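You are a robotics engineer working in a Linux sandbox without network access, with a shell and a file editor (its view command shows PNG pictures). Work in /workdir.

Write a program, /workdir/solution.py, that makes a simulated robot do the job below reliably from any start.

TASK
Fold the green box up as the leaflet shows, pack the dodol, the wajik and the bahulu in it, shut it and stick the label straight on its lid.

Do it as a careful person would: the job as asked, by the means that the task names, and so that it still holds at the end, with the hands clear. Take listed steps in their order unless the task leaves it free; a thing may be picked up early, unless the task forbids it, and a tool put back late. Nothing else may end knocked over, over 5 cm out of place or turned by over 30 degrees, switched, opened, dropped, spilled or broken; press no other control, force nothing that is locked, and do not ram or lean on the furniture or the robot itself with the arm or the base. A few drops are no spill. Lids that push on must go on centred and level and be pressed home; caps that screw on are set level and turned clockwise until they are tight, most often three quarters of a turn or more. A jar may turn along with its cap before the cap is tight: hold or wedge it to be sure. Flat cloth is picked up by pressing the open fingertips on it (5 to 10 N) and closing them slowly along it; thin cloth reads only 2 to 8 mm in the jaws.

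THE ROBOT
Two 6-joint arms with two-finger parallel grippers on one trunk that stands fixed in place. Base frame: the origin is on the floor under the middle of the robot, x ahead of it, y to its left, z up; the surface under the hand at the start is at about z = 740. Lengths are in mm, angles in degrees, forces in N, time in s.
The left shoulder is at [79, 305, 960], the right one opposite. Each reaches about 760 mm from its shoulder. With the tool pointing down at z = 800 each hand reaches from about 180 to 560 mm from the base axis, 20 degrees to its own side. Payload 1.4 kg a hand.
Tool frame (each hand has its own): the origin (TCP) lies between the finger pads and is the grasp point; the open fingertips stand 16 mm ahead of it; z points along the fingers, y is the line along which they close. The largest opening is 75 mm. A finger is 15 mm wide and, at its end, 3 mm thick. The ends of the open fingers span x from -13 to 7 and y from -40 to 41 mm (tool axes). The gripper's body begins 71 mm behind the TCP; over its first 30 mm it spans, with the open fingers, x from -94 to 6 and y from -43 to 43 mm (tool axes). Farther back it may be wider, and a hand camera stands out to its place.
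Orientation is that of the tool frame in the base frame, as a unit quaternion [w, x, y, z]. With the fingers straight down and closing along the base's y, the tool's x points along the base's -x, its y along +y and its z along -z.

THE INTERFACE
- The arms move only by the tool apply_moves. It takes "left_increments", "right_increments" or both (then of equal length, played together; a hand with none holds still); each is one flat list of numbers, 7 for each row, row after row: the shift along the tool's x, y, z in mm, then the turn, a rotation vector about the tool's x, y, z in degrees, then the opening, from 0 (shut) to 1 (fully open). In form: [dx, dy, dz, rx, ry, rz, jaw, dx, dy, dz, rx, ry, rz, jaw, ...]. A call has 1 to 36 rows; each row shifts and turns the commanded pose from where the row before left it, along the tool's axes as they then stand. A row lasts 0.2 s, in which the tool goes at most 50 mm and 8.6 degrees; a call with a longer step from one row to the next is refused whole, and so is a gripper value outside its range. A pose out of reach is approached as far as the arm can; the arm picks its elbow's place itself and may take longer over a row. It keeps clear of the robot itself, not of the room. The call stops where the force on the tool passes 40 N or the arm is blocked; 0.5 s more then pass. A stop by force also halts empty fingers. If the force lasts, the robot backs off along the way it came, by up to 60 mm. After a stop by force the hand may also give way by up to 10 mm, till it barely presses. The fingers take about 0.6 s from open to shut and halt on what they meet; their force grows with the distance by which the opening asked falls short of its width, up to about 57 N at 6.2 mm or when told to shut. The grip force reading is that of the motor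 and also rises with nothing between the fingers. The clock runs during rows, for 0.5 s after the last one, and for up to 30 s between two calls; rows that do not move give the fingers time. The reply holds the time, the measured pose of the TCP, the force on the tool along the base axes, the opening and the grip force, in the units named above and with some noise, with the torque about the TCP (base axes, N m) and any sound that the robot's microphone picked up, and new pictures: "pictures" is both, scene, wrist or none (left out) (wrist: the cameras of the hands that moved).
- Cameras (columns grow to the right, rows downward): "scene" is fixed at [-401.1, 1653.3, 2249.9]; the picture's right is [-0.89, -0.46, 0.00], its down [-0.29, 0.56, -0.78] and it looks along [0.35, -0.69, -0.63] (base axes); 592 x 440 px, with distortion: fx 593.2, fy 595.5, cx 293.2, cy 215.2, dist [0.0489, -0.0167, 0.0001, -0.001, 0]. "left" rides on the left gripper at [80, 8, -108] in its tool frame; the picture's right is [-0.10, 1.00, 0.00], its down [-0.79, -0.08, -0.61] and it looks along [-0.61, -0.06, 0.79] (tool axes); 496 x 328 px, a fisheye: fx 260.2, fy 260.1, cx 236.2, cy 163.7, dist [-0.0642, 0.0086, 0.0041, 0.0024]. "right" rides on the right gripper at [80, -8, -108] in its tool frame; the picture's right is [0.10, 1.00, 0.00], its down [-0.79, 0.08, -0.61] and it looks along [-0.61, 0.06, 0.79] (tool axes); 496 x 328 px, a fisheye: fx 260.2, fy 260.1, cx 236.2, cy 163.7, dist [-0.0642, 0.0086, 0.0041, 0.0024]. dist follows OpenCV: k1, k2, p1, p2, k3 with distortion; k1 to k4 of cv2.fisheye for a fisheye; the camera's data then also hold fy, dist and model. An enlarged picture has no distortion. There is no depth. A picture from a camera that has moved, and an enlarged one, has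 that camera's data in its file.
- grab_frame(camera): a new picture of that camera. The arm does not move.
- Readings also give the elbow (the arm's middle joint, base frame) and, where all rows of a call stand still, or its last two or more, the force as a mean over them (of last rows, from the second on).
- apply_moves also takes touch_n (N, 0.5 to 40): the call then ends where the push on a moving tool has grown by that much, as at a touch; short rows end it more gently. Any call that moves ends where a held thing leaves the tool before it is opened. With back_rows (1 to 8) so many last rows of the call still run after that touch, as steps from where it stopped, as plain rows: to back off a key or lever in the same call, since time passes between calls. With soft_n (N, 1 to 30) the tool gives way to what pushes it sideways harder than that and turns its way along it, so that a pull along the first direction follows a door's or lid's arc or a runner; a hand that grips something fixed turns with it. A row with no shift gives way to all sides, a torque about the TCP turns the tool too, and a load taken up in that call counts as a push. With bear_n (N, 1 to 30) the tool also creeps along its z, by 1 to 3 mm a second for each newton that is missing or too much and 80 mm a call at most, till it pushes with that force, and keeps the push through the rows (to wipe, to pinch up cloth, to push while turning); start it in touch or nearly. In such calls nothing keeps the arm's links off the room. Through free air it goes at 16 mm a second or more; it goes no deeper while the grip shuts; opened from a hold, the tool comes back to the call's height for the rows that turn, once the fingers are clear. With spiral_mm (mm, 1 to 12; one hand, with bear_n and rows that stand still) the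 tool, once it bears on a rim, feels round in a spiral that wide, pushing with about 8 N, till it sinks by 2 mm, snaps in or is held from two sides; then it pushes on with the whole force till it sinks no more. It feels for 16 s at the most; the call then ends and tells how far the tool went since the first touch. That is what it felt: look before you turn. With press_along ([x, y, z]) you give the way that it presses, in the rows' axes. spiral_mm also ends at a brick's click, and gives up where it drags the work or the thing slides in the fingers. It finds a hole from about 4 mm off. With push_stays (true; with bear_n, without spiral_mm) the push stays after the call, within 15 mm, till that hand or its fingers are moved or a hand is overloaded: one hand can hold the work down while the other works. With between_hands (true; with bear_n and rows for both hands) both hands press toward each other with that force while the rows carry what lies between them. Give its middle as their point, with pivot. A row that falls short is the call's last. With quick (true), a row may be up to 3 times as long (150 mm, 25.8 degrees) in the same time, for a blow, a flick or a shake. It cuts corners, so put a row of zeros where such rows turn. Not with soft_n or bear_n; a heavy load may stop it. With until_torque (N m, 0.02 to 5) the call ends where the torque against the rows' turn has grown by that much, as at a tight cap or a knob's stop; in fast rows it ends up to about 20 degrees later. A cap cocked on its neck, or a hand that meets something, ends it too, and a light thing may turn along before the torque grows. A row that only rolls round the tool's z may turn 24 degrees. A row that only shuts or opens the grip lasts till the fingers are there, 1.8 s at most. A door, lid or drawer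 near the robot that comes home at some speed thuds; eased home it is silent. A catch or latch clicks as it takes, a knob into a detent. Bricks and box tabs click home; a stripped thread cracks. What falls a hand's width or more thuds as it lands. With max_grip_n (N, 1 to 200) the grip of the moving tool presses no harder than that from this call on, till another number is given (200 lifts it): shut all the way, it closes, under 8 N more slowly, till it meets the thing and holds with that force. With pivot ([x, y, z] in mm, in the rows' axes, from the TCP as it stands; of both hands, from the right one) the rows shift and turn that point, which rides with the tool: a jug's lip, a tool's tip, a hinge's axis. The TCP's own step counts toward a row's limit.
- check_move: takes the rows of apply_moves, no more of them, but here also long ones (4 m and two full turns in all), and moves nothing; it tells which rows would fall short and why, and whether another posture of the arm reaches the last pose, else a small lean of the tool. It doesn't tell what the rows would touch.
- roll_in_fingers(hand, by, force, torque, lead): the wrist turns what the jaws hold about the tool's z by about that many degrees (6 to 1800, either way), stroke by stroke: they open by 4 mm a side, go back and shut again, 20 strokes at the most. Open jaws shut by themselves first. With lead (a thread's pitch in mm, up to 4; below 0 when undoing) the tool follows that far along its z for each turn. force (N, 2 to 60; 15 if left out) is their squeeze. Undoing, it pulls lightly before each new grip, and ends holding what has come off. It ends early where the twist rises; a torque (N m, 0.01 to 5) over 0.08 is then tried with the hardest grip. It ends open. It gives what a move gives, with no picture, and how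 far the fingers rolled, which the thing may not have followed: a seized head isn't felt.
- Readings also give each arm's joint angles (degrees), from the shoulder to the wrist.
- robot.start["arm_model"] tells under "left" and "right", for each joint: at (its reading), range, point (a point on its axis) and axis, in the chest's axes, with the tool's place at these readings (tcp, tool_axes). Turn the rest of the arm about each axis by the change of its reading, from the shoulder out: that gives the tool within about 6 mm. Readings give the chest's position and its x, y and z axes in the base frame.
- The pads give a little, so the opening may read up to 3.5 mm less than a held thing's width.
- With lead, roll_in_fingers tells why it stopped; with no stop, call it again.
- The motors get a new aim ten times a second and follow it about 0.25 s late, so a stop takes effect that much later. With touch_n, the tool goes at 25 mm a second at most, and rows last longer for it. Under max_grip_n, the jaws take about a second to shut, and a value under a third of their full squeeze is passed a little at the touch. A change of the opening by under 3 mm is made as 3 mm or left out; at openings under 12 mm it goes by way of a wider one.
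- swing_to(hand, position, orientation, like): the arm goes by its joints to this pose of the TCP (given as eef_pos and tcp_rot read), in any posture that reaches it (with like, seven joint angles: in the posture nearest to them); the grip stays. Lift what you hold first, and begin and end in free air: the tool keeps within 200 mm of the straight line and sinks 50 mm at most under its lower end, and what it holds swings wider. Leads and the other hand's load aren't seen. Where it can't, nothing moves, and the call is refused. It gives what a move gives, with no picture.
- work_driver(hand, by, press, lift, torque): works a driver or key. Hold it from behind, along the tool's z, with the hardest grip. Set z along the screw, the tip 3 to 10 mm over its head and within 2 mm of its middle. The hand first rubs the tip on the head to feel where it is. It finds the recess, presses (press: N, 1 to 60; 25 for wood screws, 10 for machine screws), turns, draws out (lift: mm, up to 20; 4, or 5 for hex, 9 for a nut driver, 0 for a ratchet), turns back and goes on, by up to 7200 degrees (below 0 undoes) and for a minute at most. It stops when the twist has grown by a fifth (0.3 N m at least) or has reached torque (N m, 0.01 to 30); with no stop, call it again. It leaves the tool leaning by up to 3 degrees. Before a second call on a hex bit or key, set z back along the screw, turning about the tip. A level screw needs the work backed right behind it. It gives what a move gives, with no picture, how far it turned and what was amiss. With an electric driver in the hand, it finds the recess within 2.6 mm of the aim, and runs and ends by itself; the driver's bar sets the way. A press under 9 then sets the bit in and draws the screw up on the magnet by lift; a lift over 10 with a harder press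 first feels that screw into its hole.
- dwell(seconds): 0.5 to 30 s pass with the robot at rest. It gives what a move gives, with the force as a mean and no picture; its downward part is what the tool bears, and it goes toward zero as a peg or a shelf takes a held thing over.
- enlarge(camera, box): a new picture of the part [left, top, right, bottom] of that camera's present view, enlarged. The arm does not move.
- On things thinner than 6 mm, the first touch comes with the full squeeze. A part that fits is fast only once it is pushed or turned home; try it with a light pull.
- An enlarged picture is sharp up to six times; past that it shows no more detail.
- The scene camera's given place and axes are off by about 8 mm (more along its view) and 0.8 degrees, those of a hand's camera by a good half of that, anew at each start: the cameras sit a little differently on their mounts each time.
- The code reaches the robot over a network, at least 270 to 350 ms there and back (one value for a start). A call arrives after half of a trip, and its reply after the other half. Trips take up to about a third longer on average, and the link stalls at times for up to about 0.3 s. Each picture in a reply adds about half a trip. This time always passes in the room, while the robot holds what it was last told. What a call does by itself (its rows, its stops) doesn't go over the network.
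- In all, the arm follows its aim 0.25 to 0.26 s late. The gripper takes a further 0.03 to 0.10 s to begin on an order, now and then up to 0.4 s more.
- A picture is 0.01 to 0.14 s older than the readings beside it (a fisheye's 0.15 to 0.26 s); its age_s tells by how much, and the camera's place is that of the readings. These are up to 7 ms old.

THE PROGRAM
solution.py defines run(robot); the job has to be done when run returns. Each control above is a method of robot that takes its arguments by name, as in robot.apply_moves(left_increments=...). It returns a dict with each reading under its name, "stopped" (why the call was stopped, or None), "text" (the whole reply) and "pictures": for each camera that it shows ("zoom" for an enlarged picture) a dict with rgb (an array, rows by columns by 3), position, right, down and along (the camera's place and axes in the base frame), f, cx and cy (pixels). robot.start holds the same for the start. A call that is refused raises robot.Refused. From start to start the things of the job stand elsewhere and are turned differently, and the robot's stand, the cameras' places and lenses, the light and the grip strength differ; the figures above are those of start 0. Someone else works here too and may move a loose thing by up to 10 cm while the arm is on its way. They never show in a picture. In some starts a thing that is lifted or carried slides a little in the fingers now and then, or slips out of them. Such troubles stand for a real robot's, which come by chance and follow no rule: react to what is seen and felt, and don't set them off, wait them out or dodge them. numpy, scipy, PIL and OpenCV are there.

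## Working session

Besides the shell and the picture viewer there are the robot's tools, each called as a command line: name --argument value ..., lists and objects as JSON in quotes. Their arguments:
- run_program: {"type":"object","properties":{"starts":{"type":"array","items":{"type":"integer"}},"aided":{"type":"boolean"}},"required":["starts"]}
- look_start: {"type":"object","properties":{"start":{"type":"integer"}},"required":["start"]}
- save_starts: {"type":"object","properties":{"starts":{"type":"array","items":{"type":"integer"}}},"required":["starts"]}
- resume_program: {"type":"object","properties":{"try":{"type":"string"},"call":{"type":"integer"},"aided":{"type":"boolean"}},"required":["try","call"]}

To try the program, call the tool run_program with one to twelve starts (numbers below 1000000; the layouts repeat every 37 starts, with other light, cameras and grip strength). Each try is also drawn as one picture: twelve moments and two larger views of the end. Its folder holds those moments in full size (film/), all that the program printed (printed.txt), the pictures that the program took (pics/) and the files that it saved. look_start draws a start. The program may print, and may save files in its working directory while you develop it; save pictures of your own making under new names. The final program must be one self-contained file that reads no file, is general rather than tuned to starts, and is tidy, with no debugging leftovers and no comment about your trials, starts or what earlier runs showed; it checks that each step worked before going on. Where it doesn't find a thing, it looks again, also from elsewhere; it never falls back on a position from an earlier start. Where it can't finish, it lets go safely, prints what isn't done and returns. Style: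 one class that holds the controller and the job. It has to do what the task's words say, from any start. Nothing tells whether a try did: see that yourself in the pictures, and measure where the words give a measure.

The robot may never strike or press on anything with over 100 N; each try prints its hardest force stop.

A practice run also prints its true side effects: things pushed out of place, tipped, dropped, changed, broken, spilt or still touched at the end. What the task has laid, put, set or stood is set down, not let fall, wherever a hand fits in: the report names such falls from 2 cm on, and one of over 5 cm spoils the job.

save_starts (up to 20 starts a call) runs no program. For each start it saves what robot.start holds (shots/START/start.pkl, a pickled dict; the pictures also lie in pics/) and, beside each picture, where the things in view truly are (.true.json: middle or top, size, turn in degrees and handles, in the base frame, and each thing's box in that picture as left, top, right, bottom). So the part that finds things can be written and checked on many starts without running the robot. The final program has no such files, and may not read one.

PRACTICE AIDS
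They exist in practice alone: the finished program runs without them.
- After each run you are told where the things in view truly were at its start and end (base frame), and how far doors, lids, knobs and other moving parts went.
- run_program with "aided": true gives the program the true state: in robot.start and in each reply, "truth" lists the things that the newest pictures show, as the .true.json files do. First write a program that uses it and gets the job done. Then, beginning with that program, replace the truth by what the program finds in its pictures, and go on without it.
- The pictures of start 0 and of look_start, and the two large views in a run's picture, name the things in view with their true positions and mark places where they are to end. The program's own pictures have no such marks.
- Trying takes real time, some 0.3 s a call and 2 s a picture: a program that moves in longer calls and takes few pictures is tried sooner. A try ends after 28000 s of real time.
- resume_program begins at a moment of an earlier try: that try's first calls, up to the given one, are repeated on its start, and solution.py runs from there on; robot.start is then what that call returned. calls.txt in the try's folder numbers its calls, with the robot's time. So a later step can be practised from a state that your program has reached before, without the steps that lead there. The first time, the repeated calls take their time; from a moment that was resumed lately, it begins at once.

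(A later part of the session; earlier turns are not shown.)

```bash
cd /workdir && sed -n 330,600p src/50_pack.py
```

```text
            angles = {"lid": lid, "tuck": tuck}
            frames = self.folded(angles)
            front, rear, normal = carry(frames["tuck"], corner + 41 * Y), carry(frames["lid"], corner - heel * Y), frames["lid"][:3, 2]
            tilt = np.clip(np.degrees(np.arctan2(*(rear - front)[:0:-1])), max(lid - 42, -14), 36)
            jaw = (rear - front) @ normal / (spin(X, tilt) @ Y @ normal) + clear
            down = max(self.moment("lid", lid) / WEDGE_LEVER, np.interp(start, (0, 10), (WEDGE_PRESS, 0)))
            push = frames["tuck"][:3, 2] * self.moment("tuck", tuck) / 41 if clear else -Z * press * down
            return at(angles, tilt, front + up * Z, -1, min(jaw, OPEN), push, **more)

        def on_lid(lid, press, tilt=0, jaw=OPEN, up=0, **more):
            point = carry(self.folded({"lid": lid})["lid"], corner - heel * Y)
            return at({"lid": lid, "tuck": 90 + (90 - lid) * 0.7}, tilt, point + up * Z, 1, jaw, -Z * press, **more)

        def home(press):
            stages = (73, 1.5, 27, 38), (75, 2, 14, 46), (78, 3, 3, 55), (82, 4, 0, 64), (88, 5, 0, OPEN), (90, 5, 0, OPEN)
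            return [on_lid(lid, press * self.moment("lid", lid) / (104 - heel) + more, tilt, jaw, rows=3) for lid, more, tilt, jaw in stages]

        above = on_tuck(start, rest, OPEN, 55)
        step = self.step(
            "shut the lid", self.shut, costs, ("lid", "tuck"), above=[above], near=[on_tuck(start, rest, OPEN, 12)],
            over=[on_tuck(start + (first - start) * t ** 0.6, rest + (caught - rest) * t, 12 - 9 * t, rows=2) for t in (0, 0.25, 0.5, 0.75, 1)],
            wedge=[on_tuck(first + (second - first) * t, caught + (bent - caught) * t, press=t, rows=2) for t in (0.25, 0.5, 0.75, 1)],
            down=[on_tuck(lid, bent, rows=2) for lid in np.linspace(second, 72, 9)[1:]],
            home=home(1), press=[on_lid(90, LID_PRESS, rows=4)], leave=[on_lid(90, 0, rows=4), on_lid(90, 0, up=70)],
            away=[dict(above, angles={"lid": 45})])
        step.harder = [([on_tuck(72, bent, press=press, rows=4)], home(press)) for press in (1.4, 1.8)]
        step.back = [on_tuck(lid, bent, press=0, rows=2) for lid in (60, 50, 42)] + [on_tuck(40, 90, 12, rows=5), on_tuck(40, 90, OPEN, 60)]
        step.after, step.disturbs, tuck = {"lid": 90}, ["tuck"], self.set_by(rest, bent, 6)
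        step.mishaps = [{"lid": lid, "tuck": tuck if lid < 60 else 90 + (90 - lid) * 0.7} for lid in (15, 30, 42, 54, 66, 78)]
        return step

    def shortfall(self, h):
        """How far above their aim the fingertips have been held up."""
        return self.where(h)[2, 3] - self.arms[h].goal[2, 3]

    def shut(self, job):
        h = job.hand
        self.begin(job)
        for phase in ("near", "over", "wedge", "down"):
            self.play(job, phase, max_grip_n=200)
            if phase != "wedge":
                self.settle(h)
        home = "home"
        for harder, firmer in job.step.harder:
            if self.shortfall(h) > 4:
                home = firmer
                self.play(job, harder)
                self.wait(CREEP / 2)
        if self.shortfall(h) > 8:
            return self.play(job, job.step.back)
        self.play(job, home)
        if self.shortfall(h) < 3:
            self.angles.update(tuck=90, back=91)
            self.play(job, "press")
            self.wait(CREEP / 2)
        self.play(job, "leave")
        self.play(job, "away")

    def press_step(self, title, points, force):
        """Shut fingertips press straight down on some points of the lid, one after the other, and last near its front edge."""
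        turns, tilts = uprights()
        ways, hop = [], 14 + 95 * cos(min(self.angles["lid"], 90))
        for point in *points, LID - 40 * Y:
            above = to(pose(turns, point + hop * Z), force=0 * Z, rows=3)
            ways += [above, to(pose(turns, point), force=-2 * Z, rows=2), to(force=-force * Z, rows=2), to(rows=2), dict(above)]
        step = self.step(title, self.press, tilts / 3, tuple(self.panels), above=[to(pose(turns, points[0] + 70 * Z), jaw=OPEN)],
                         near=[to(jaw=0, rows=3), to(pose(turns, points[0] + (hop + 1) * Z))], press=ways[:-1],
                         leave=[ways[-1], to(pose(turns, LID - 40 * Y + 70 * Z))])
        step.after, step.mishaps = {"lid": 90, "tuck": 90}, [{"lid": 78, "tuck": 100}, {"lid": 54, "tuck": 45}]
        return step

    def press(self, job):
        """Presses on the lid, and feels whether it lies down on the walls."""
        self.begin(job)
        self.play(job, "near", max_grip_n=200)
        self.settle(job.hand)
        self.play(job, "press")
        self.lid_home = self.shortfall(job.hand) < 5
        self.play(job, "leave")

    def shut_lid(self):
        """One try at shutting the lid, at a place where it can then be labelled. Tells whether it was shut already."""
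        a, steps = self.angles, []
        self.lid_home &= a["lid"] > 70
        if self.lid_home:
            a.update(lid=90, tuck=90)
            return True
        if a["lid"] < 30:
            steps = [(abs(yaw) / 10, self.wing_step(side + " wing", yaw)) for side in HANDS if a[side + " wing"] < 82 for yaw in (0, 18, -18)]
            steps = steps or [(rank, self.tuck_step(peak)) for rank, peak in ((0, 102), (1, 95)) if a["tuck"] < 44]
        if a["lid"] > 64:
            steps = [(0, self.press_step("press the lid home", [LID - 40 * Y + x * X for x in (0, 50, -50)], 15))]
        if not steps:
            peels = self.peels()
            lay = self.lay_step(dict.fromkeys(peels, 0))
            steps = [(abs(heel - 46), self.shut_step(heel)) for heel in (46, 50, 42)]
            for _, step in steps:
                step.needs = [lay] if peels and self.slack < 12 else []
        self.advance(steps)
        return False

    # ---------------------------------------------------------------- labelling

    def label_grips(self, places):
        """Poses of a hand that holds the end of a label at some places; their slopes, kinds of hold, and costs."""
        flips, leans = choices((1, -1), (0, 18, -18, 33, -33, -48, -62))
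        k, slope, kind = choices(range(len(places)), (45, 35, 55, 65, 76, 83), range(len(flips)))
        turns = aimed(Y * cos(slope[:, None]) - Z * sin(slope[:, None]), X * flips[kind, None]) @ spin(Y, leans[kind])
        return places[k], pose(turns, -self.label_grip * Y), slope, kind, abs(slope - 42) / 1.5 + abs(leans[kind]) / 3.5

    def peel_step(self, draw):
        """A hand pinches the end of the label that stands out from the feeder, and takes the label off, drawing it back by a share."""
        places, grips, slopes, kinds, costs = self.label_grips((inv(self.box) @ self.things["label"][1])[None])
        step = self.step("peel the label", self.peel, costs, ("label", "feeder"),
                         above=[to(places @ grips @ shift(0, 0, -48 - 12 * draw), jaw=44)], near=[to(places @ grips @ shift(0, 0, -25))],
                         on=[to(places @ grips @ shift(np.outer(slopes > 80, 3 * Z)))],
                         pinch=[to(jaw=22, rows=2), to(places @ grips @ shift(0, 0, -1), jaw=0, rows=4)],
                         off=[to(places @ shift(0, -back * draw, up) @ grips, step=6) for back, up in ((6, 8), (18, 30), (30, 85))])
        step.kinds = kinds
        for h in HANDS:
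            fingers = self.hand_balls(h, self.box @ places @ grips, 44)[:, :len(self.fingers)]
            step.costs[h] += 3 * np.maximum(4 - self.gap(fingers, {"feeder": self.obstacles["feeder"]}), 0)
        return step

    def peels(self):
        """The best job that takes the label, for each hand and each kind of hold."""
        for leeway, draw in zip(*choices((0, 8, 99), (1, 0, -0.6))):
            step = self.peel_step(draw)
            margin = max(self.margins.get(step.title, 0) - leeway, -7 if leeway > 8 else 0)
            jobs = {(h, step.kinds[job.index]): job for h in HANDS for job in self.variants(step, h, self.box, margin, 72)[::-1]}
            if jobs:
                return jobs
        return {}

    def peel(self, job):
        """Takes the label. If the fingers meet the feeder, they take it nearer to its end the next time."""
        h = job.hand
        self.approach(job)
        try:
            for phase in ("near", "on"):
                self.play(job, phase)
                self.settle(h)
            self.play(job, "pinch", max_grip_n=200)
        except Snag:
            self.label_grip = min(self.label_grip + 3, LABEL[1] / 2 - 9)
            raise
        self.play(job, "off")
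        self.arms[h].load, self.label_hold = 40, (h, job.step.kinds[job.index])

    def lay_step(self, holds):
        """The label's free end is set on the lid and the rest lowered after it; the other hand holds it while the fingers leave.

        holds: the hands and kinds of hold to choose from, with their costs.
        """
        places, grips, slopes, kinds, costs = self.label_grips(planar(*LID[:2], np.array([0, 180]), LID[2]))
        free = LABEL[1] / 2 + self.label_grip

        def at(angle, up=0, back=0, jaw=0, **more):
            lifts = np.c_[0 * slopes, LABEL_DRAG + free * (1 - cos(angle)) - back + jaw / 2 * sin(slopes),
                          free * sin(angle) + up + (3 + jaw / 2) * cos(slopes)]
            return to(places @ shift(lifts) @ grips, jaw=jaw, **more)

        step = self.step("lay the label", self.lay, costs, tuple(self.panels), True,
                         above=[at(slopes, 40, angles={"lid": 90, "tuck": 90})], near=[at(slopes, 12)],
                         down=[at(slopes * share, step=6) for share in (1, 0.75, 0.5, 0.25, 0)] + [to(force=-2 * Z, rows=2)],
                         leave=[at(0 * slopes, 1, 0, 20, force=0 * Z, rows=3), at(0 * slopes, 3, 34, 20, step=5), at(0 * slopes, 60, 50, 20)])
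        step.spots, step.hold = [LID + (x, y, 0) for x in (0, 16, -16) for y in (-32, -22, 22, 32)], 7.0
        step.held_from = -4
        for h in HANDS:
            extra = np.array([holds.get((h, kind), np.inf) for kind in kinds])
            step.gaps[h][np.isinf(extra)], step.costs[h] = -1, step.costs[h] + extra.clip(max=30)
        step.kinds = kinds
        return step

    def shove_step(self, name):
        """Open fingers lie against a wall of the shut box, to push it."""
        panel, frame = self.panels[name], self.folded()[name]
        flip, lean = choices((1, -1), (0, 15, -15, 30, -30, 45, 58))
        inward = frame[:3, 2] * (1, 1, 0)
        turns = aimed(-Z * cos(lean[:, None]) + inward * sin(lean[:, None]), inward * flip[:, None])
        goals, depth = self.against(name, {}, turns, (panel.hinge + 34 * panel.way) * (1, 1, 0))
        above, clear = (shift(-inward * 12 + Z * up) @ goals for up in (55, 0))
        return self.step("push the box", self.slide, depth / 3 + abs(lean) / 10, tuple(self.panels),
                         above=[to(above, jaw=OPEN)], near=[to(clear), to(goals, step=6)], leave=[to(above)])

    def shove(self, step):
        """Pushes the shut box to where a step can be done, or else toward the middle of the table."""
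        jobs, shares = [], np.linspace(0, 1, 7)
        for name in "front", "back", "left outer", "right outer":
            push, inward = self.shove_step(name), self.folded()[name][:3, 2] * (1, 1, 0)
            grips = sorted((job for h in HANDS if not self.arms[h].load for job in self.variants(push, h, self.box, 0, 30)), key=lambda job: job.cost)
            for far, bend in zip(*choices((40, 70, 100, 130), (0, 0.15, -0.15))):
                turns = far * bend * shares
                way = self.box @ pose(spin(Z, turns), far * shares[:, None] * (spin(Z, turns / 2) @ inward))
                room = self.box_room(way)
                jobs += [self.slide_job(grips, way)] if (room >= np.minimum(room[0] - 2, 0)).all() else []
        jobs = sorted(filter(None, jobs), key=lambda job: norm(job.way[-1, :2, 3] - MIDDLE))
        if not jobs:
            self.slack = min(self.slack + 4, 32)
            raise Snag("the label can't be brought to the lid")
        job = next((job for job in jobs if self.arrange(step, job.way[-1], 4)), jobs[self.random.integers(min(len(jobs), 3))])
        self.slide(job)
        self.inspect(job.hand, {})

    def lay_job(self, holds):
        """The best way to lay a label that is held in one of some ways: with the other hand's help, or else without.

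        Where there is none, the box is pushed elsewhere instead.
        """
        step = self.lay_step(holds)
        for step.held in True, False:
            job = self.arrange(step, self.box)
            if job:
                return job
        return self.shove(step)

    def lay(self, job):
        self.begin(job)
        self.play(job, "near")
        self.settle(job.hand)
        self.arms[job.hand].load = 0
        self.play(job, "down")
        if job.holder:
            with suppress(Snag):
                self.hold(job)
        self.play(job, "leave")
        self.end(job)

    def label_on_lid(self):
        """Looks at the shut box from above. Returns the label's pose in the box frame, if it lies on the lid."""
        for h in "right", "left", "right":
            view = self.view_of(h, self.box @ shift(LID), np.array([150, 100, 0]), (200, 270))
            if view and self.look(h, view):
                place = self.spot_label(view, carry(self.box, LID), 45, True)
                return None if place is None else inv(self.box) @ place
        raise Snag("the lid can't be seen")

    def stick_label(self):
        """One try at taking the label to the lid, or at rubbing it on once it lies there. Tells whether that is done."""
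        if not any(a.load for a in self.arms.values()):
            place = self.label_on_lid()
            if not self.shut_lid():
                return False
            if place is not None:
                spots = carry(place, [(x, y, 0) for x, y in ((0, 0), (-19, 29), (19, 29), (19, 0), (19, -29), (-19, -29), (-19, 0))])
                return self.advance([(0, self.press_step("press the label on", spots, 11))])
            self.seek_label()
            peels = self.peels()
            if not peels:
                raise Snag("the label can't be taken")
            lay = self.lay_job({hold: job.cost for hold, job in peels.items()})
            if not lay:
                return False
            self.peel(peels[lay.hand, lay.step.kinds[lay.index]])
        lay = self.lay_job({self.label_hold: 0})
        if lay:
            self.lay(lay)
        return False
```

```bash
cd /workdir && cat fl.sh && cat ex/dev.py | head -120 && ls runs | tail -30
```

```text
#!/bin/bash
# fl.sh RUN regex n [width]
awk "/$2/{f=1} f" runs/$1/out.txt | grep -v "KEY\|^steps" | sed -E 's/ (lfe|lbe|rfe|rbe|liw|riw|low|row|lwt|rwt|fw|llw|rlw)=[-0-9.]+//g; s/hits //; s/misfit /m/; s/ [0-9.]+s$//; s/ place//' | cut -c1-${4:-170} | head -$3

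import os, pickle, re, time, traceback
np.set_printoptions(precision=1, suppress=True, linewidth=220)
START = int(re.findall(r'start(\d+)', os.getcwd() + 'start0')[0])
OUT = open('out.txt', 'w', buffering=1)
def short(k): return ''.join(w[0] for w in k.split()) if ' ' in k else k
def say(*a): __import__('builtins').print(*a, file=OUT)
class Spy:
    def __init__(s, robot):
        s.r, s.start, s.n, s.truth, s.Refused = robot, robot.start, 0, {}, robot.Refused
        s.note(robot.start)
    def note(s, r):
        s.fresh = {t['name']: t for t in r.get('truth', [])}; s.truth.update(s.fresh); vars(s).setdefault('lately', set()).update(s.fresh)
        for k, v in r.items():
            if ('sound' in k or 'heard' in k or 'micro' in k): say('   SOUND', k, v)
            if 'out of reach' in k: say('   STOPPED', k, v)
            if not re.search('^(t|text|truth|pictures|stopped|heard|chest.*|arm_model)$|^(left|right)_|out of reach|fall short', k) and k not in vars(s).setdefault('keys', set()): s.keys.add(k); say('   KEY', k, str(v)[:200])
        for l in r.get('text', '').split('\n'):
            if re.search('click|thud|sound|hear|microph|crack', l): say('   TEXT', l[:200]); s.clicks = vars(s).get('clicks', 0) + ('click' in l)
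        if r.get('stopped'): say('   STOPPED', r['stopped'])
        return r
    def __getattr__(s, k):
        f = getattr(s.r, k)
        def g(**kw): s.n += 1; return s.note(f(**kw))
        return g
class Dev(Packer):
    def __init__(s, robot):
        s.views = []; super().__init__(Spy(robot))
    def now(s, n): return s.robot.truth.get('green box ' + {'front': 'front wall', 'back': 'back wall', 'tuck': 'tuck flap'}.get(n, n.replace('inner', 'inner wall').replace('outer', 'outer wall').replace('top', 'wall top').replace('wing', 'lid wing')), {}).get('now', 0.0)
    def cheat(s):
        for n in list(s.panels)[1:]: s.angles[n] = s.now(n)
    def state(s, tag, *hs):
        o = f"[{s.robot.n}] {tag} t={s.reply['t']}"
        B = s.box
        for h in hs:
            M = s.where(h); o += f" | {h[0]} tip{carry(inv(B), M[:3, 3])} err{(M[:3, 3] - s.arms[h].goal[:3, 3]) @ B[:3, :3]} F{s.reply[h + '_wrist_force'] @ B[:3, :3]} w{s.width(h)} g{s.reply.get(h + '_gripper_force', 0):.0f}"
        tr = s.robot.fresh.values()
        say(o, *[f"B{t['centre'][0]:.0f},{t['centre'][1]:.0f},{t['centre'][2]:.0f},{t['yaw']:.0f},{t['tilt']}" for t in tr if t['name'] == 'green box'],
            *[''.join(w[0] for w in t['name'].split()[2:]) + '=%.1f' % t['now'] for t in sorted(tr, key=lambda t: t['name']) if 'now' in t and abs(t['now']) > .5])
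    def look(s, h, view=None, guesses=({},)):
        view = view or s.shoot(h); t = time.time(); n = len(s.box_places)
        a0, u0, b0 = dict(s.angles), dict(s.unsure), s.box_places[-1:]; f = super().look(h, view, guesses)
        s.views.append(dict(h=h, n=s.robot.n, reply={k: v for k, v in s.reply.items() if k not in ('pictures', 'text')}, camera=view.camera, q=view.q, truth=dict(s.robot.truth), angles=a0, unsure=u0, guesses=guesses, learnt={k: s.arms[k].learnt for k in HANDS}, box=b0, balls=view.balls, fit=f and dict(eye=f.eye, normal=f.normal, pull=f.pull), place=len(s.box_places) - 1))
        say(f"  look {h} [{s.robot.n}]", 'NONE' if f is None else f"hits {f.hits} {f.share:.2f} misfit {s.looks[-1].misfit:.0f} place {s.box_places[-1]} {'NEW' * (len(s.box_places) > n)} " + ' '.join(f'{short(k)}={v:.0f}({s.now(k):.0f})~{f.doubt[k]:.1f}' for k, v in f.angles.items() if abs(v - s.now(k)) > 3 or k in guesses[0]), f'{time.time() - t:.1f}s')
        return f
    def dump(s):
        pickle.dump(dict(views=s.views, start={k: v for k, v in s.robot.start.items()}, learnt={h: s.arms[h].learnt for h in HANDS}), open('log.pkl', 'wb'))
def run(robot):
    if 'truth' not in robot.start and 'err' not in vars(robot): return Packer(robot).work()
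    p = Dev(robot)
    try: experiment(p)
    except Exception: say(traceback.format_exc())
    p.dump()
def _begin(s, job):
    g = job.step.goals[job.index, 0]
    say(f"=== {job.step.title} by {job.hand} t={s.reply['t']} cost {job.cost:.0f} along {g[:3, 2] * 10} box {s.box_places[-1]}", 'to %s' % np.r_[job.way[-1, :2, 3], heading(job.way[-1])] if hasattr(job, 'way') else ''); Packer.begin(s, job)
def _play(s, job, phase, scale=1.0, **o):
    Packer.play(s, job, phase, scale, **o); s.state(f'{phase} x{scale:.2f}', job.hand, *([job.holder.hand] if job.holder else []))
Dev.begin, Dev.play = _begin, _play
def _recover(s, e): say('SNAG', e); Packer.recover(s, e)
Dev.recover = _recover
def print(*a): pass
045_start53
045_start54
045_start55
045_start57
045_start62
045_start63
046_start45
046_start51
046_start56
046_start75
046_start76
046_start77
046_start79
046_start80
046_start81
046_start85
046_start86
046_start87
047_start112
047_start122
047_start27
047_start28
047_start29
047_start30
047_start31
047_start32
047_start33
047_start34
047_start35
047_start36
```

```bash
cd /workdir && cat src/10_arm.py
```

```text
    def __init__(self, robot):
        self.robot = robot
        self.reply = robot.start
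        self.arms = {h: self.read_arm(h) for h in HANDS}
        self.build_blank()
        self.build_gripper()
        self.angles = dict.fromkeys(self.panels, 0.0)
        self.unsure = dict.fromkeys(list(self.panels)[1:], 0.2)
        self.box_places = []
        self.touched = True
        self.looks = []
        self.obstacles = {}
        self.things = {}
        self.packed = {}
        self.lid_home = False
        self.label_hold, self.label_grip = None, LABEL_GRIP
        self.history = []
        self.unseen = 0
        self.failures = {}
        self.margins = {}
        self.vetoes = []
        self.slack = 0
        self.clicks = 0
        self.table_edge = 0.0
        self.random = np.random.default_rng(0)
        for h in HANDS:
            self.resync(h)

    # ---------------------------------------------------------------- kinematics

    def read_arm(self, h):
        model = self.robot.start["arm_model"][h]
        used = [0, 1, 3, 4, 5, 6]
        chest = np.array(self.robot.start["chest position"]).round(-1)
        a = SimpleNamespace(at=np.array(model["at"])[used], range=np.array(model["range"])[used],
                            points=np.array(model["point"])[used] + chest,
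                            axes=unit(np.array(model["axis"])[used]))
        a.tool = pose(Rotation.from_matrix(np.transpose(model["tool_axes"])).as_matrix(),
                      model["tcp"] + chest) @ shift(0, 0, TIP)
        a.cross = np.cross(np.eye(3), a.axes[:, None])
        a.wrist = a.points[5] + a.axes[5] * dot(a.points[4] - a.points[5], a.axes[5])
        a.ahead = np.cross(a.axes[1], Z) * np.sign(dot(np.cross(a.axes[1], Z), a.points[1] - a.points[0]))
        a.mount = inv(self.read_pose(h)) @ camera_pose(self.robot.start["pictures"][h])
        a.learnt, a.mean, a.weight = ARM_MEAN.copy(), ARM_MEAN.copy(), np.diag(ARM_SPREAD ** -2.0)
        a.jaw, a.load, a.white = self.reply[h + "_grip_width"], 0, None
        a.told, a.adrift = self.read_pose(h), False
        return a

    def read_pose(self, h):
        w, x, y, z = self.reply[h + "_tcp_rot"]
        return pose(Rotation.from_quat([x, y, z, w]).as_matrix(), self.reply[h + "_eef_pos"]) @ shift(0, 0, TIP)

    @staticmethod
    def chain(a, q):
        """Fingertip poses, joint points and joint axes for rows of joint angles."""
        turn, place = np.broadcast_to(np.eye(3), q.shape[:-1] + (3, 3)), np.zeros(3)
        s, c = sin(q - a.at)[..., None, None], cos(q - a.at)[..., None, None]
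        points, axes = [], []
        for i, k in enumerate(a.cross):
            axes.append(turn @ a.axes[i])
            points.append(turn @ a.points[i] + place)
            turn = turn @ (np.eye(3) + s[..., i, :, :] * k + (1 - c[..., i, :, :]) * (k @ k))
            place = points[-1] - turn @ a.points[i]
        return pose(turn, place) @ a.tool, np.stack(points, -2), np.stack(axes, -2)

    def solve(self, a, goal):
        """Joint angles for fingertip poses, and how many degrees they stay within the arm's reach."""
        def signed(u, v, axis):
            return np.degrees(np.arctan2(dot(np.cross(u, v), axis), dot(u, v) - dot(u, axis) * dot(v, axis)))

        def flat(v, ahead=a.ahead):
            return dot(v, ahead) + 1j * v[..., 2]

        wrist = goal[..., :3, :3] @ carry(inv(a.tool), a.wrist) + goal[..., :3, 3]
        ahead = unit((wrist - a.points[0]) * (1, 1, 0))
        roll = goal[..., :3, :3] @ (a.tool[:3, :3].T @ a.axes[5])
        pitch = np.angle(flat(roll, ahead) / flat(a.axes[5]))
        upper, fore = flat(a.points[2] - a.points[1]), flat(a.points[3] - a.points[2])
        reach = (flat(wrist - a.points[0], ahead) - flat(a.points[1] - a.points[0])
                 - flat(a.wrist - a.points[3]) * np.exp(1j * pitch))
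        inner = (abs(reach) ** 2 - abs(upper) ** 2 - abs(fore) ** 2) / (2 * abs(upper * fore))
        elbow = -np.arccos(np.clip(inner, -1, 1)) - np.angle(fore / upper)
        shoulder = np.angle(reach / (upper + fore * np.exp(1j * elbow)))
        sense = a.axes[1:4] @ np.cross(a.ahead, Z)
        q = np.zeros(goal.shape[:-2] + (6,)) + a.at
        q[..., 0] += signed(a.ahead, ahead, a.axes[0])
        q[..., 1:4] += np.degrees(np.stack([shoulder, elbow, pitch - shoulder - elbow], -1)) * np.sign(sense)
        q[..., 3] = wrap(q[..., 3])
        axes = self.chain(a, q)[2]
        q[..., 4] += signed(axes[..., 5, :], roll, axes[..., 4, :])
        tool, _, axes = self.chain(a, q)
        q[..., 5] = wrap(q[..., 5] + signed(tool[..., :3, 0], goal[..., :3, 0], axes[..., 5, :]))
        spare = np.minimum(q - a.range[:, 0], a.range[:, 1] - q).min(-1)
        return q, np.minimum(np.minimum(spare, 162 - q[..., 2]), (0.89 - inner) * 150)

    def torques(self, a, q, force=None, at=None):
        """Joint torques (N m): of the arm's own weight, or of a force at a point of the hand."""
        tool, points, axes = self.chain(a, q)
        if force is not None:
            point = (tool[..., :3, :3] @ at[..., None])[..., 0] + tool[..., :3, 3]
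            return dot(np.cross(point[..., None, :] - points, force[..., None, :]), axes) / 1000
        masses = ((1.2, points[..., 1:3, :].mean(-2), 1), (1.0, points[..., 2:4, :].mean(-2), 2),
                  (0.4, points[..., 4, :], 3), (1.0, carry(tool, (-40, 0, -126)), 5))
        return sum(dot(np.cross(centre[..., None, :] - points, -9.81 * mass * Z), axes) * (np.arange(6) <= link)
                   for mass, centre, link in masses) / 1000

    def lag(self, a, q, push):
        """How far beyond their place the fingertips have to be told for the soft joints to make these torques."""
        return norm((self.chain(a, q + push * (SOFTNESS + GIVE))[0] - self.chain(a, q)[0])[..., :3, 3])

    @staticmethod
    def base(a, learnt):
        return shift(a.points[0]) @ motion(learnt[6:12]) @ shift(-a.points[0])

    def true_pose(self, a, q, learnt):
        """Where the fingertips truly are when the motors of the unloaded arm read q."""
        return self.base(a, learnt) @ self.chain(a, q + learnt[:6] + learnt[18:] * self.torques(a, q))[0]

    def motor_angles(self, h, goal):
        """The readings at which the fingertips truly are at these poses, and the reach to spare."""
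        a = self.arms[h]
        true, spare = self.solve(a, inv(self.base(a, a.learnt)) @ goal)
        q = true - a.learnt[:6]
        q = q - a.learnt[18:] * self.torques(a, q)
        return q, np.minimum(spare, np.minimum(q - a.range[:, 0], a.range[:, 1] - q).min(-1))

    def joints(self, h):
        """The joint angles as read, less what the arm gives under the force that it exerts."""
        a = self.arms[h]
        return self.solve(a, self.read_pose(h))[0] - GIVE * a.push

    def where(self, h):
        """The true pose of the fingertips now."""
        return self.true_pose(self.arms[h], self.joints(h), self.arms[h].learnt)

    def width(self, h):
        return self.reply[h + "_grip_width"]

    # ---------------------------------------------------------------- moving

    def resync(self, h):
        """Takes the hand's present pose for its aim."""
        a = self.arms[h]
        a.effort, a.push, a.sense = np.zeros(7), np.zeros(6), np.zeros(6)
        a.q, a.goal = self.joints(h), self.where(h)

    def anchor(self, h):
        """Tells a free hand an absolute pose, since a call that fell short leaves its commanded pose in doubt."""
        a, (place, turn, joints) = self.arms[h], (self.reply[h + key] for key in ("_eef_pos", "_tcp_rot", "_joint angles"))
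        with suppress(self.robot.Refused):
            told = self.read_pose(h)
            self.reply = self.robot.swing_to(hand=h, position=list(place), orientation=list(turn), like=list(joints))
            a.told, a.adrift = told, False

    def expand(self, h, ways, step):
        """Rows (pose, effort, jaw, longest lag) that lead the hand through the waypoints. An effort is force, at and twist."""
        a = self.arms[h]
        goal, effort, jaw, rows = a.goal, a.effort, a.jaw, []
        for way in ways if isinstance(ways, list) else [ways]:
            way = way if isinstance(way, dict) else to(way)
            end = goal if way["goal"] is None else way["goal"]
            end_effort = np.r_[way.get("force", effort[:3]), way.get("at", effort[3:6]),
                               way.get("twist", 0 if "force" in way else effort[6])]
            turn, line = six(inv(goal) @ end)[:3], end[:3, 3] - goal[:3, 3]
            if abs(way.get("jaw", jaw) - jaw) >= 3 or way.get("jaw") in (0, OPEN):
                jaw = way["jaw"]
            landing = -line[2] / 6 * (end[2, 3] - abs(end[2, 1]) * jaw / 2 < TABLE + 12)
            n = max(way.get("rows", 1), int(np.ceil(max(norm(line) / way.get("step", step), norm(turn) / 7.5, landing) - 1e-6)))
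            for t in np.arange(1, n + 1) / n:
                rows.append((pose(goal[:3, :3] @ spin(turn, t), goal[:3, 3] + line * t), effort + (end_effort - effort) * t,
                             jaw, way.get("lag", USUAL_LAG)))
            goal, effort = end, end_effort
        return rows

    def move(self, plans, step=30, **options):
        """Leads one hand or both through their waypoints."""
        self.send(self.orders(plans, step), **options)

    def orders(self, plans, step):
        """What the arms have to be told, row by row, allowing for friction and for the soft joints."""
        plans = {h: self.expand(h, ways, step) for h, ways in plans.items()}
        solved = {}
        for h, rows in plans.items():
            a = self.arms[h]
            goals, efforts, _, longest = map(np.array, zip(*rows))
            q, spare = self.motor_angles(h, goals)
            if spare.min() < -1.5:
                raise Snag(f"the {h} hand can't reach there")
            pushes = self.torques(a, q, efforts[:, :3], efforts[:, 3:6]) + self.chain(a, q)[2][..., 2] * efforts[:, 6:] / 1000
            solved[h] = q, pushes * (longest / np.maximum(self.lag(a, q, pushes), longest))[:, None]
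        orders = {}
        for h, (q, pushes) in solved.items():
            a, orders[h] = self.arms[h], []
            for angles, a.push, (a.goal, a.effort, a.jaw, _) in zip(q, pushes, plans[h]):
                a.q, a.sense = angles, np.clip(a.sense + (angles - a.q) / 0.25, -1, 1)
                orders[h].append(self.order(a))
        return orders

    @staticmethod
    def order(a):
        """The joint angles and the opening that an arm has to be told."""
        return a.q + DEAD_BAND * a.sense + a.push * (SOFTNESS + GIVE), 0 if a.load else a.jaw

    def settle(self, *hands, times=2, within=1.0):
        """Nudges the joints that friction has left off their aim."""
        for _ in range(times):
            orders = {}
            for h in hands:
                a = self.arms[h]
                if norm(a.goal[:3, 3] - self.where(h)[:3, 3]) < within:
                    continue
                off = a.q - self.joints(h)
                further = np.where(off * a.sense > 0, a.sense + off / DEAD_BAND, np.sign(off))
                a.sense = np.where(abs(off) > (0.08, 0.08, 0.08, 0.2, 0.2, 0.3), further, a.sense)
                orders[h] = [self.order(a)]
            if orders:
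                self.send(orders)

    def aims(self, a, q):
        return self.chain(a, np.clip(q, a.range[:, 0] + 0.4, a.range[:, 1] - 0.4))[0]

    @staticmethod
    def increments(poses, jaws):
        """The robot's rows that lead from each of some poses of the fingertips to the next."""
        poses = np.array(poses) @ shift(0, 0, -TIP)
        steps = six(inv(poses[:-1]) @ poses[1:])
        return np.c_[steps[:, 3:], steps[:, :3], np.clip(np.divide(jaws, OPEN), 0, 1)]

    def objection(self, plans):
        """What the robot has against leading a hand through waypoints, with the other at the end of its own. Nothing moves."""
        arms, self.arms = self.arms, {h: copy(a) for h, a in self.arms.items()}
        try:
            orders = self.orders(plans, 14)
        finally:
            self.arms = arms
        rows = {}
        for h, order in orders.items():
            q, jaws = zip(*(order[-1 if rows else round(k)] for k in np.linspace(0, len(order) - 1, 36)))
            rows[h + "_increments"] = self.increments([arms[h].told, *self.aims(arms[h], q)], jaws).ravel().tolist()
        with suppress(self.robot.Refused):
            return next((text for key, text in self.robot.check_move(**rows).items() if "fall short" in key), None)
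        return None

    def send(self, orders, **options):
        """Plays rows of joint angles and openings. A flap that shifts in the fingers halts a call, which is then taken up again."""
        orders = {**{h: [self.order(a)] for h, a in self.arms.items() if a.push.any()}, **orders}
        count, aims, done = max(map(len, orders.values())), {}, 0
        for h, order in orders.items():
            q, jaws = zip(*order, *order[-1:] * (count - len(order)))
            aims[h] = self.aims(self.arms[h], q), np.array(jaws)
        while done < count:
            paths, reached = {h: [self.arms[h].told] for h in aims}, []
            while done < count:
                steps = {h: six(shift(0, 0, TIP) @ inv(paths[h][-1]) @ aims[h][0][done] @ shift(0, 0, -TIP)) for h in aims}
                n = 1 + int(max(max(norm(step[:3]) / 8.5, norm(step[3:]) / 49) for step in steps.values()))
                if len(reached) + n > 36:
                    break
                for h, path in paths.items():
                    path.extend(path[-1] @ shift(0, 0, -TIP) @ motion(steps[h] * np.arange(1, n)[:, None] / n) @ shift(0, 0, TIP))
                    path.append(aims[h][0][done])
                reached, done = reached + [done] * n, done + 1
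            rows = {h + "_increments": self.increments(path, aims[h][1][reached]).ravel().tolist() for h, path in paths.items()}
            try:
                self.reply = self.robot.apply_moves(**rows, **options)
            except self.robot.Refused as refusal:
                for h in paths:
                    self.resync(h)
                raise Snag(f"a move was refused: {refusal}") from None
            row = self.heed(paths)
            if row is not None:
                done = min(reached[min(row, len(reached) - 1)], count - 1)

    def heed(self, paths):
        """Notes how far the last call has led the hands along their paths, counts its clicks and raises what stopped it.

        If that was only a flap that shifted, returns its row.
        """
        self.clicks += str(self.reply.get("heard")).count("click")
        short = next((f"{key}: {text}" for key, text in self.reply.items() if "out of reach" in key), "")
        fault = self.reply["stopped"] or short
        if not fault and any(norm((path[-1] - self.read_pose(h))[:3, 3]) > 45 + 7 * norm(self.reply[h + "_wrist_force"])
                             for h, path in paths.items()):
            fault, paths = "it gave up its push", {h: [self.read_pose(h)] for h in paths}
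        row, lack = (int(found[1]) if found else 0 for found in (re.search(word + r" (\d+)", fault) for word in ("row", "short by")))
        for h, path in paths.items():
            a = self.arms[h]
            a.told = path[-1]
            if self.reply["stopped"]:
                a.told = self.chain(a, self.solve(a, self.read_pose(h))[0] + GIVE * a.push * 0.7)[0]
            elif short and 0 < row < len(path):
                back = six(inv(path[row]) @ path[row - 1])
                a.told = path[row] @ motion(back * min(lack / (norm(back[3:]) + 0.1), 1) * short.startswith(h))
            if fault:
                a.adrift = a.push.any() or not self.reply["stopped"]
        if not fault:
            return None
        if "held thing left" in fault and row and not any(self.arms[h].load for h in paths):
            return row
        for h in paths:
            self.resync(h)
        raise Snag("the arm stopped: " + fault)

    def await_jaws(self, h):
        """Gives closing fingers the time to meet what is between them."""
        for _ in range(5):
            before = self.width(h)
            self.send({h: [self.order(self.arms[h])]})
            if before - self.width(h) < 0.5:
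                return

    def wait(self, seconds):
        self.reply = self.robot.dwell(seconds=seconds)
        self.heed({h: [self.arms[h].told] for h in HANDS if f"{h} hand" in str(self.reply["stopped"])})
```

```bash
cd /workdir && cat > an48.py <<'E'
import re,glob,numpy as np
for f in sorted(glob.glob('runs/04[567]_start*/out.txt')):
    L=open(f).read().split('\n')
    i=0
    while i<len(L):
        if L[i].startswith('=== roll'):
            j=i+1
            while j<len(L) and not L[j].startswith('==='): j+=1
            blk=L[i:j]; h=L[i].split()[4]
            o=[]
            for ph in ('over','down','squeeze'):
                for l in blk:
                    m=re.match(r'\[\d+\] %s.*?\| %s tip\[[^\]]*\] err\[([^\]]*)\]'%(ph,h[0]),l)
                    if m: o.append(ph[0]+':'+','.join('%.0f'%float(v) for v in m[1].split())); break
            click=any('click' in l for l in blk)
            if o: print(f[5:-8].replace('_start','/'),L[i].split()[2][0],h[0],'CLICK' if click else '-----',' '.join(o))
            i=j
        else: i+=1
E
python3 an48.py | awk '{print}' | head -150
```

```text
045/38 r r ----- o:-0,-4,-6 d:-2,17,28 s:6,46,48
045/38 r r ----- o:1,-6,-6 d:1,29,27 s:-10,35,36
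045/38 r r ----- o:4,1,-1 d:-5,16,29 s:-8,47,50
045/38 r r CLICK o:1,2,0 d:2,6,5 s:-7,10,9
045/38 l l CLICK o:-2,-3,-5 d:-12,-4,-5 s:-3,-0,-2
045/41 l l CLICK o:-3,-1,-4 d:3,4,17 s:6,9,15
045/41 r r CLICK o:1,-4,-3 d:10,-3,-3 s:1,-1,-2
045/47 l l CLICK o:0,0,0 d:-5,1,3 s:4,5,8
045/47 r r CLICK o:2,0,-4 d:16,1,-5 s:-0,4,1
045/48 l l CLICK o:-2,-2,-4 d:-6,1,-1 s:-2,6,5
045/48 r r CLICK o:1,-0,-3 d:22,-7,-12 s:2,-0,-3
045/49 l l ----- o:-15,13,7 d:-29,24,20 s:-14,29,35
045/49 l l CLICK o:6,-1,-7 d:-0,1,4 s:5,7,10
045/49 l l CLICK o:-1,-2,-2 d:-15,-5,-3 s:-2,-1,-1
045/49 r r CLICK o:3,1,-2 d:14,1,-1 s:3,4,4
045/53 l l CLICK o:-1,-2,-3 d:-6,2,4 s:2,9,12
045/53 r r CLICK o:1,1,-1 d:12,1,-2 s:3,4,2
045/54 l l CLICK o:3,-3,-5 d:-5,-1,-1 s:-1,4,5
045/54 r r CLICK o:3,-1,-5 d:16,-1,-4 s:6,4,2
045/55 l l CLICK o:-2,-2,-2 d:-5,3,5 s:3,8,12
045/55 r r CLICK o:3,-1,-2 d:13,-1,-2 s:2,4,3
045/57 l l CLICK o:-1,-6,-6 d:-9,-6,-3 s:-3,-1,1
045/57 r r CLICK o:7,5,0 d:-4,16,27 s:-7,10,16
045/62 r l CLICK o:2,1,-3 d:2,2,20 s:0,4,13
045/62 l r CLICK o:-1,-0,-3 d:-15,2,-3 s:-5,3,1
045/63 l l CLICK o:-1,-4,-6 d:-9,-4,-1 s:-3,1,4
045/63 r r CLICK o:1,-0,-2 d:13,1,-2 s:3,4,-0
046/45 l l CLICK o:-1,-4,-5 d:-1,3,5 s:8,9,11
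046/45 r r CLICK o:2,-0,-2 d:9,-0,-3 s:1,4,1
046/51 l l CLICK o:2,-2,-3 d:-5,1,2 s:1,6,9
046/51 r l ----- o:7,5,-6 d:15,6,1 s:5,9,1
046/51 r l ----- o:-5,0,4 d:-29,1,30 s:-41,3,38
046/51 r l ----- o:-6,-1,2 d:-19,1,23 s:-32,2,32
046/56 r r CLICK o:1,-2,-3 d:-1,9,22 s:-2,23,32
046/56 l l CLICK o:-2,-0,-3 d:-12,-1,-5 s:-2,4,0
046/75 l l ----- o:-3,-6,-7 d:-9,-2,1 s:0,4,4
046/75 l l CLICK o:-2,-2,-1 d:-5,-1,0 s:2,4,8
046/75 r r CLICK o:3,0,-2 d:13,0,-1 s:3,2,-2
046/77 l l CLICK o:-1,-2,-3 d:-7,1,2 s:1,8,10
046/77 r r CLICK o:0,-0,-2 d:11,-1,-2 s:2,4,2
046/79 l l CLICK o:0,-3,-3 d:-4,0,1 s:2,5,8
046/79 r r CLICK o:3,-1,-6 d:12,-1,-4 s:3,4,2
046/80 l l CLICK o:-1,-1,-1 d:-5,2,3 s:2,7,11
046/80 r r CLICK o:1,2,-3 d:12,-1,-2 s:3,4,2
046/81 l l CLICK o:-1,1,0 d:-9,0,3 s:-3,2,7
046/81 r r CLICK o:2,-1,-1 d:9,-2,-1 s:2,-0,-3
046/85 l l CLICK o:-0,-4,-3 d:-7,-2,-0 s:-2,5,6
046/85 r r CLICK o:0,-0,-2 d:12,-0,-5 s:3,4,2
046/87 l l ----- o:-27,16,14 d:-37,31,33 s:-48,29,35
046/87 l l CLICK o:2,-3,-3 d:-9,-3,2 s:-1,4,7
046/87 r r CLICK o:0,-1,-1 d:9,-0,-2 s:-0,1,-3
047/112 l l ----- o:-12,6,4 d:-21,28,37 s:-25,28,32
047/112 l l ----- o:2,-2,-4 d:7,6,28 s:6,36,50
047/112 l l ----- o:1,-2,-5 d:5,9,26 s:1,34,48
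047/112 l l ----- o:-1,-3,-3 d:7,-0,26 s:1,36,44
047/112 l l CLICK o:-3,-3,-4 d:-3,3,4 s:2,9,11
047/122 l l CLICK o:0,-4,-5 d:-6,-2,-1 s:-2,2,6
047/122 r r CLICK o:1,0,-2 d:12,0,-3 s:2,4,1
047/27 l l CLICK o:1,-2,-2 d:-9,-1,4 s:-1,4,8
047/27 r r ----- o:32,18,-2 d:26,22,35 s:25,23,13
047/27 r r ----- o:75,16,-26 d:83,6,-7 s:81,6,-7
047/27 r r CLICK o:0,-0,-3 d:10,3,-2 s:2,4,2
047/28 l l CLICK o:-0,-3,-4 d:-4,-1,-1 s:0,4,7
047/28 r r CLICK o:2,0,-3 d:11,1,-2 s:2,4,1
047/29 l l CLICK o:-2,1,0 d:4,0,19 s:-1,6,9
047/29 r r CLICK o:4,3,-1 d:-5,20,25 s:-6,11,11
047/30 l l CLICK o:-2,0,-4 d:-4,2,3 s:0,8,11
047/30 r r CLICK o:0,-1,-2 d:10,-1,-1 s:0,4,2
047/31 l l CLICK o:-2,-5,-7 d:-8,-3,-3 s:-3,4,3
047/31 r r CLICK o:1,-1,-3 d:10,-1,-3 s:1,4,1
047/32 l l CLICK o:-3,-2,-8 d:-3,2,2 s:4,6,6
047/32 r r CLICK o:1,-1,-1 d:10,-2,-3 s:2,3,2
047/33 r r CLICK o:3,-2,-4 d:5,1,2 s:-2,6,10
047/33 l l CLICK o:-27,23,16 d:2,6,8 s:7,3,3
047/35 l l CLICK o:-2,-0,-1 d:-8,1,4 s:-1,8,11
047/35 r r CLICK o:3,0,-3 d:10,1,-1 s:-1,5,4
047/36 l l CLICK o:-0,1,-1 d:-7,1,3 s:4,5,6
047/36 r r CLICK o:-1,0,-1 d:13,-1,-4 s:4,4,-0
```

```bash
cd /workdir && ./sq.sh 047_start27 150 | sed -n 18,70p; echo ------; ./sq.sh 047_start112 150 | sed -n 18,70p; cat why.py
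```

```text
587 push right front ear r [447 6 -157] !SNAG the step would fall short: row 1, 2 (row 1: the arm would meet th | rfe=-0(-1)
607 push right front ear r [446 7 -157] !SNAG the step would fall short: row 1 (row 1: the arm would meet the o | rfe=-0(-1) ri=24(20)
629 push right front ear r [445 7 -157] c238 | rfe=74(76) rbe=72(75)
677 slide by front l [448 5 -158] to [402 -38 -118] c249 | front=79(83) li=40(44) rbe=72(75)
709 push left back ear l [413 -39 -118] c261 | lbe=74(78)
764 push left front ear l [412 -38 -117] c280 | lfe=77(76) lw=-4(0)
819 raise left l [412 -38 -117] ~| front=74(79) lbe=78(94) lo=50(51) li=46(40) lw=-5(0) rbe=80(75)
866 slide by front l [413 -33 -117] to [417 -27 -141] c310 | front=83(83) li=47(40) lw=-5(0) rbe=80(75)
881 push lid r [417 -22 -141] c321 | lid=15(12) lbe=82(78) li=46(40)
931 slide by front r [417 -24 -140] to [417 55 -140] c332 | front=83(83) lid=15(11) lbe=82(78) li=46(40)
949 roll left l [419 46 -141] c343 ~!STOPPED stopped in row 4 (left hand): the arm was blocked (hand on som !STOPPED stopped in row 4 (left hand): the
1192 slide by front r [430 40 -143] to [429 40 -135] NONE c426 | front=91(91) rbe=76(60)
1204 fold right inner from 84 to 95 r [428 43 -135] ~| rbe=76(61) ri=44(43)
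1224 raise right r [433 52 -134] c446 !STOPPED right hand out of reach, approached as far as the arm can row  !SNAG the arm stopped: right hand out of
1269 slide by right inner r [441 65 -135] to [421 65 -119] c465 | rt=2(19) ri=61(43)
1285 raise right r [423 69 -119] c477 NONE | rfe=73(84) rbe=69(84) ro=46(48) rt=2(19) ri=62(25)
1327 roll right r [422 69 -120] c495 NONE NONE | ro=47(48) rt=10(47) ri=64(25)
1385 roll right r [423 66 -116] c519 | front=78(83) back=79(84) rbe=81(76) ro=47(46) rt=2(55) ri=68(17)
1428 slide by front r [430 64 -113] to [410 63 -105] c535 | front=83(84) rbe=81(75) rt=10(56) ri=63(18)
1439 raise right r [414 62 -106] c545 | front=84(71) rbe=81(75) ro=38(34) rt=12(49) ri=65(14) !SNAG NOSTEP | front=81(71) rbe=80(75) rt=7(49) ri=59(14
1504 raise right r [416 80 -106] c571 | rfe=71(74) ro=33(32) rt=7(50) ri=55(15) !SNAG NOSTEP | rt=8(50) ri=57(15)
1565 raise right r [420 106 -105] c596 | ro=32(33) rt=9(50) ri=57(15) !SNAG NOSTEP | rt=10(50) ri=58(15)
1629 raise right r [423 131 -105] c622 | ro=31(31) rt=10(51) ri=58(16)
1671 slide by front l [426 157 -104] to [386 175 -96] c636 | front=82(84) rfe=76(73) ro=29(19) rt=11(51) ri=59(16)
1683 raise right r [396 173 -97] c647 | rfe=74(79) ro=46(90) rt=9(61) ri=56(-8)
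1723 roll right r [393 169 -98] c663 !STOPPED stopped in row 1 (right hand): the arm was blocked; the comman !STOPPED stopped in row 1 (right hand): t
2047 put the dodol l [391 173 -95] c788
2087 put the dodol l [391 173 -94] | rfe=79(90) rbe=78(90) rt=81(70) ri=100(107) c818 | rfe=79(90) rbe=78(90) rt=81(70) ri=100(107) !SNAG the wajik is
2298 put the wajik l [388 156 -95] NONE c913 | tuck=9(15) rfe=79(90) rbe=78(89) rt=81(70) ri=100(107)
2354 put the wajik l [386 156 -94] c944 | tuck=10(15) rfe=79(90) rbe=78(89) rt=80(70) ri=100(107)
2384 make room l [406 150 -94] c958 | tuck=10(15) rfe=79(90) rbe=78(89) rt=79(70) ri=99(107)
2424 make room l [411 152 -94] c975 | tuck=10(15) rfe=79(90) rbe=75(89) rt=78(70) ri=99(107)
2476 put the bahulu l [411 153 -94] c1005 | rfe=79(90) rbe=73(89) rt=78(70) ri=100(106)
------
625 push left back ear l [307 80 -84] c218 | lbe=74(74) lw=11(26) rw=0(4)
678 push left front ear l [313 71 -87] c233 | lfe=59(61)
731 push left front ear l [315 72 -87] c246 | lfe=72(73)
784 slide by front l [314 72 -87] to [335 74 -95] c258 | front=83(83) lw=30(26)
796 fold left inner from 56 to 112 l [331 73 -96] ~| li=54(55) rfe=69(72) rbe=79(76)
822 slide by front l [326 57 -96] to [346 97 -96] c276 | front=82(83)
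843 raise left l [346 94 -96] c286 | lfe=69(76) lbe=75(92) lo=50(50) li=54(50) lw=31(26) rfe=68(72)
893 slide by front l [343 95 -96] to [345 82 -120] c300 | front=83(83) lfe=69(78) lo=49(44) li=54(50) lw=31(26) rfe=68(72)
907 push lid r [342 86 -119] !STOPPED left hand out of reach, approached as far as the arm can row 2 !SNAG the arm stopped: left hand out of reach, ap
934 slide by front l [342 83 -119] to [383 125 -127] c317 | front=83(83) rfe=68(72)
956 push lid r [381 124 -127] c328 | back=78(83) lid=20(13) rfe=68(72) !SNAG NOSTEP | back=77(83) lid=19(13)
1005 roll left l [380 125 -127] c345 ~| lid=15(11) lo=51(52) lt=10(3) li=68(76)
1082 slide by front l [389 120 -139] to [391 142 -147] c368 | front=82(83) back=64(66) lt=10(3) li=69(76) rbe=79(76)
1096 roll left l [393 138 -148] c378 | back=61(66) lfe=79(97) lo=65(68) lt=34(4) li=64(81) lw=63(71) rbe=81(76) | front=78(83) back=63(66) lo=51(52) l
1144 slide by front l [383 148 -141] to [385 130 -149] c397 | front=82(83) back=64(66) lo=47(51) li=61(64) rbe=80(76) !SNAG NOSTEP | lo=47(51) li=61(6
1174 roll left l [385 134 -149] c411 | back=62(66) lbe=76(80) lo=68(73) lt=34(2) li=65(75) rbe=80(76) | front=78(83) back=62(66) lo=55(73) lt=10(3) li
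1232 slide by front l [359 145 -138] to [381 147 -146] c430 | front=83(83) back=66(67) li=62(66) !SNAG NOSTEP | !SNAG NOSTEP |
1256 roll left l [379 147 -146] c447 | back=61(67) lfe=84(125) lo=63(67) lt=34(4) li=59(85)
1305 slide by front l [377 154 -145] to [372 149 -129] c461 | front=82(83) back=65(66) lo=63(66) lt=34(4) li=59(67) !SNAG NOSTEP | lo=62(66) lt=33(4) 
1326 slide by front l [369 154 -128] to [367 152 -120] c472 | front=82(83) back=67(68) lo=62(66) lt=33(4) li=20(67) !SNAG NOSTEP | lt=36(4) li=24(67)
1351 roll left l [364 157 -121] !SNAG the box is not as it was | lo=44(48) lt=35(1) li=37(67) rbe=79(76) !SNAG NOSTEP | lo=44(48) lt=35(1) li=37(67) !
1376 roll left l [365 155 -121] c499 ~!STOPPED stopped in row 6 (left hand): the held thing left the tool; th ~|
1542 push lid r [355 161 -118] c556 NONE NONE | lid=12(12) lfe=89(79) li=68(74) ri=27(22) !SNAG NOSTEP | lfe=89(79) li=68(74) ri=27(22)
1620 slide by front r [310 168 -118] to [331 169 -126] c576 | front=82(83) li=67(74) ri=27(22)
1641 roll left l [328 169 -126] !SNAG the step would fall short: row 1, 2, 3, 4, 5, 6, 7, 8, 9, 10, 11, | lo=47(48) lt=34(30) li=72(74) ri=27(22)
exec(open('/workdir/ckl.py').read())
import builtins
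P=builtins.print
def why(p, steps):
    P('box',p.box_places[-1],'edge %.0f'%p.table_edge,{k:round(v) for k,v in p.angles.items() if abs(v)>4}, p.failures)
    for r,s in steps:
        blk={}
        for h in HANDS:
            v=s.gaps[h].argmax()
            g={n:min(p.gap(p.hand_balls(h,s.goals[v,k],s.jaws[v,k]),{n:sl[n]},s.touch) for k,sl in enumerate(s.slabs) if n in sl) for n in set().union(*s.slabs)}
            blk[h[0]]={n:round(float(x)) for n,x in g.items() if x<3}
        P(' ',r,s.title,'ok',[(s.gaps[h]>0).sum().item() for h in HANDS],blk,'here',[len(p.variants(s,h,p.box,0,12)) for h in HANDS],
          'holders',[(p.holders(s).gaps[h]>0).sum().item() for h in HANDS] if s.held else '', 'arr',bool(p.arrange(s,p.box)))
    grips=[(s.title,[len(p.variants(s,h,p.box,0,30)) for h in HANDS]) for s in p.handles()]; P('  grips',grips)
    places,far,before=p.slide_map(); ok=np.isfinite(far); P('  map',len(places),ok.sum())
def firstno(run):
    k=0
    for l in open(f'/workdir/runs/{run}/out.txt'):
        if l.startswith('steps'): k=int(l.split()[1])
        if 'no step can' in l: yield k,
def grab(p,f):
    got=[]; p.advance=lambda steps,move=False: got.extend(steps); f(); del p.advance; return got
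```

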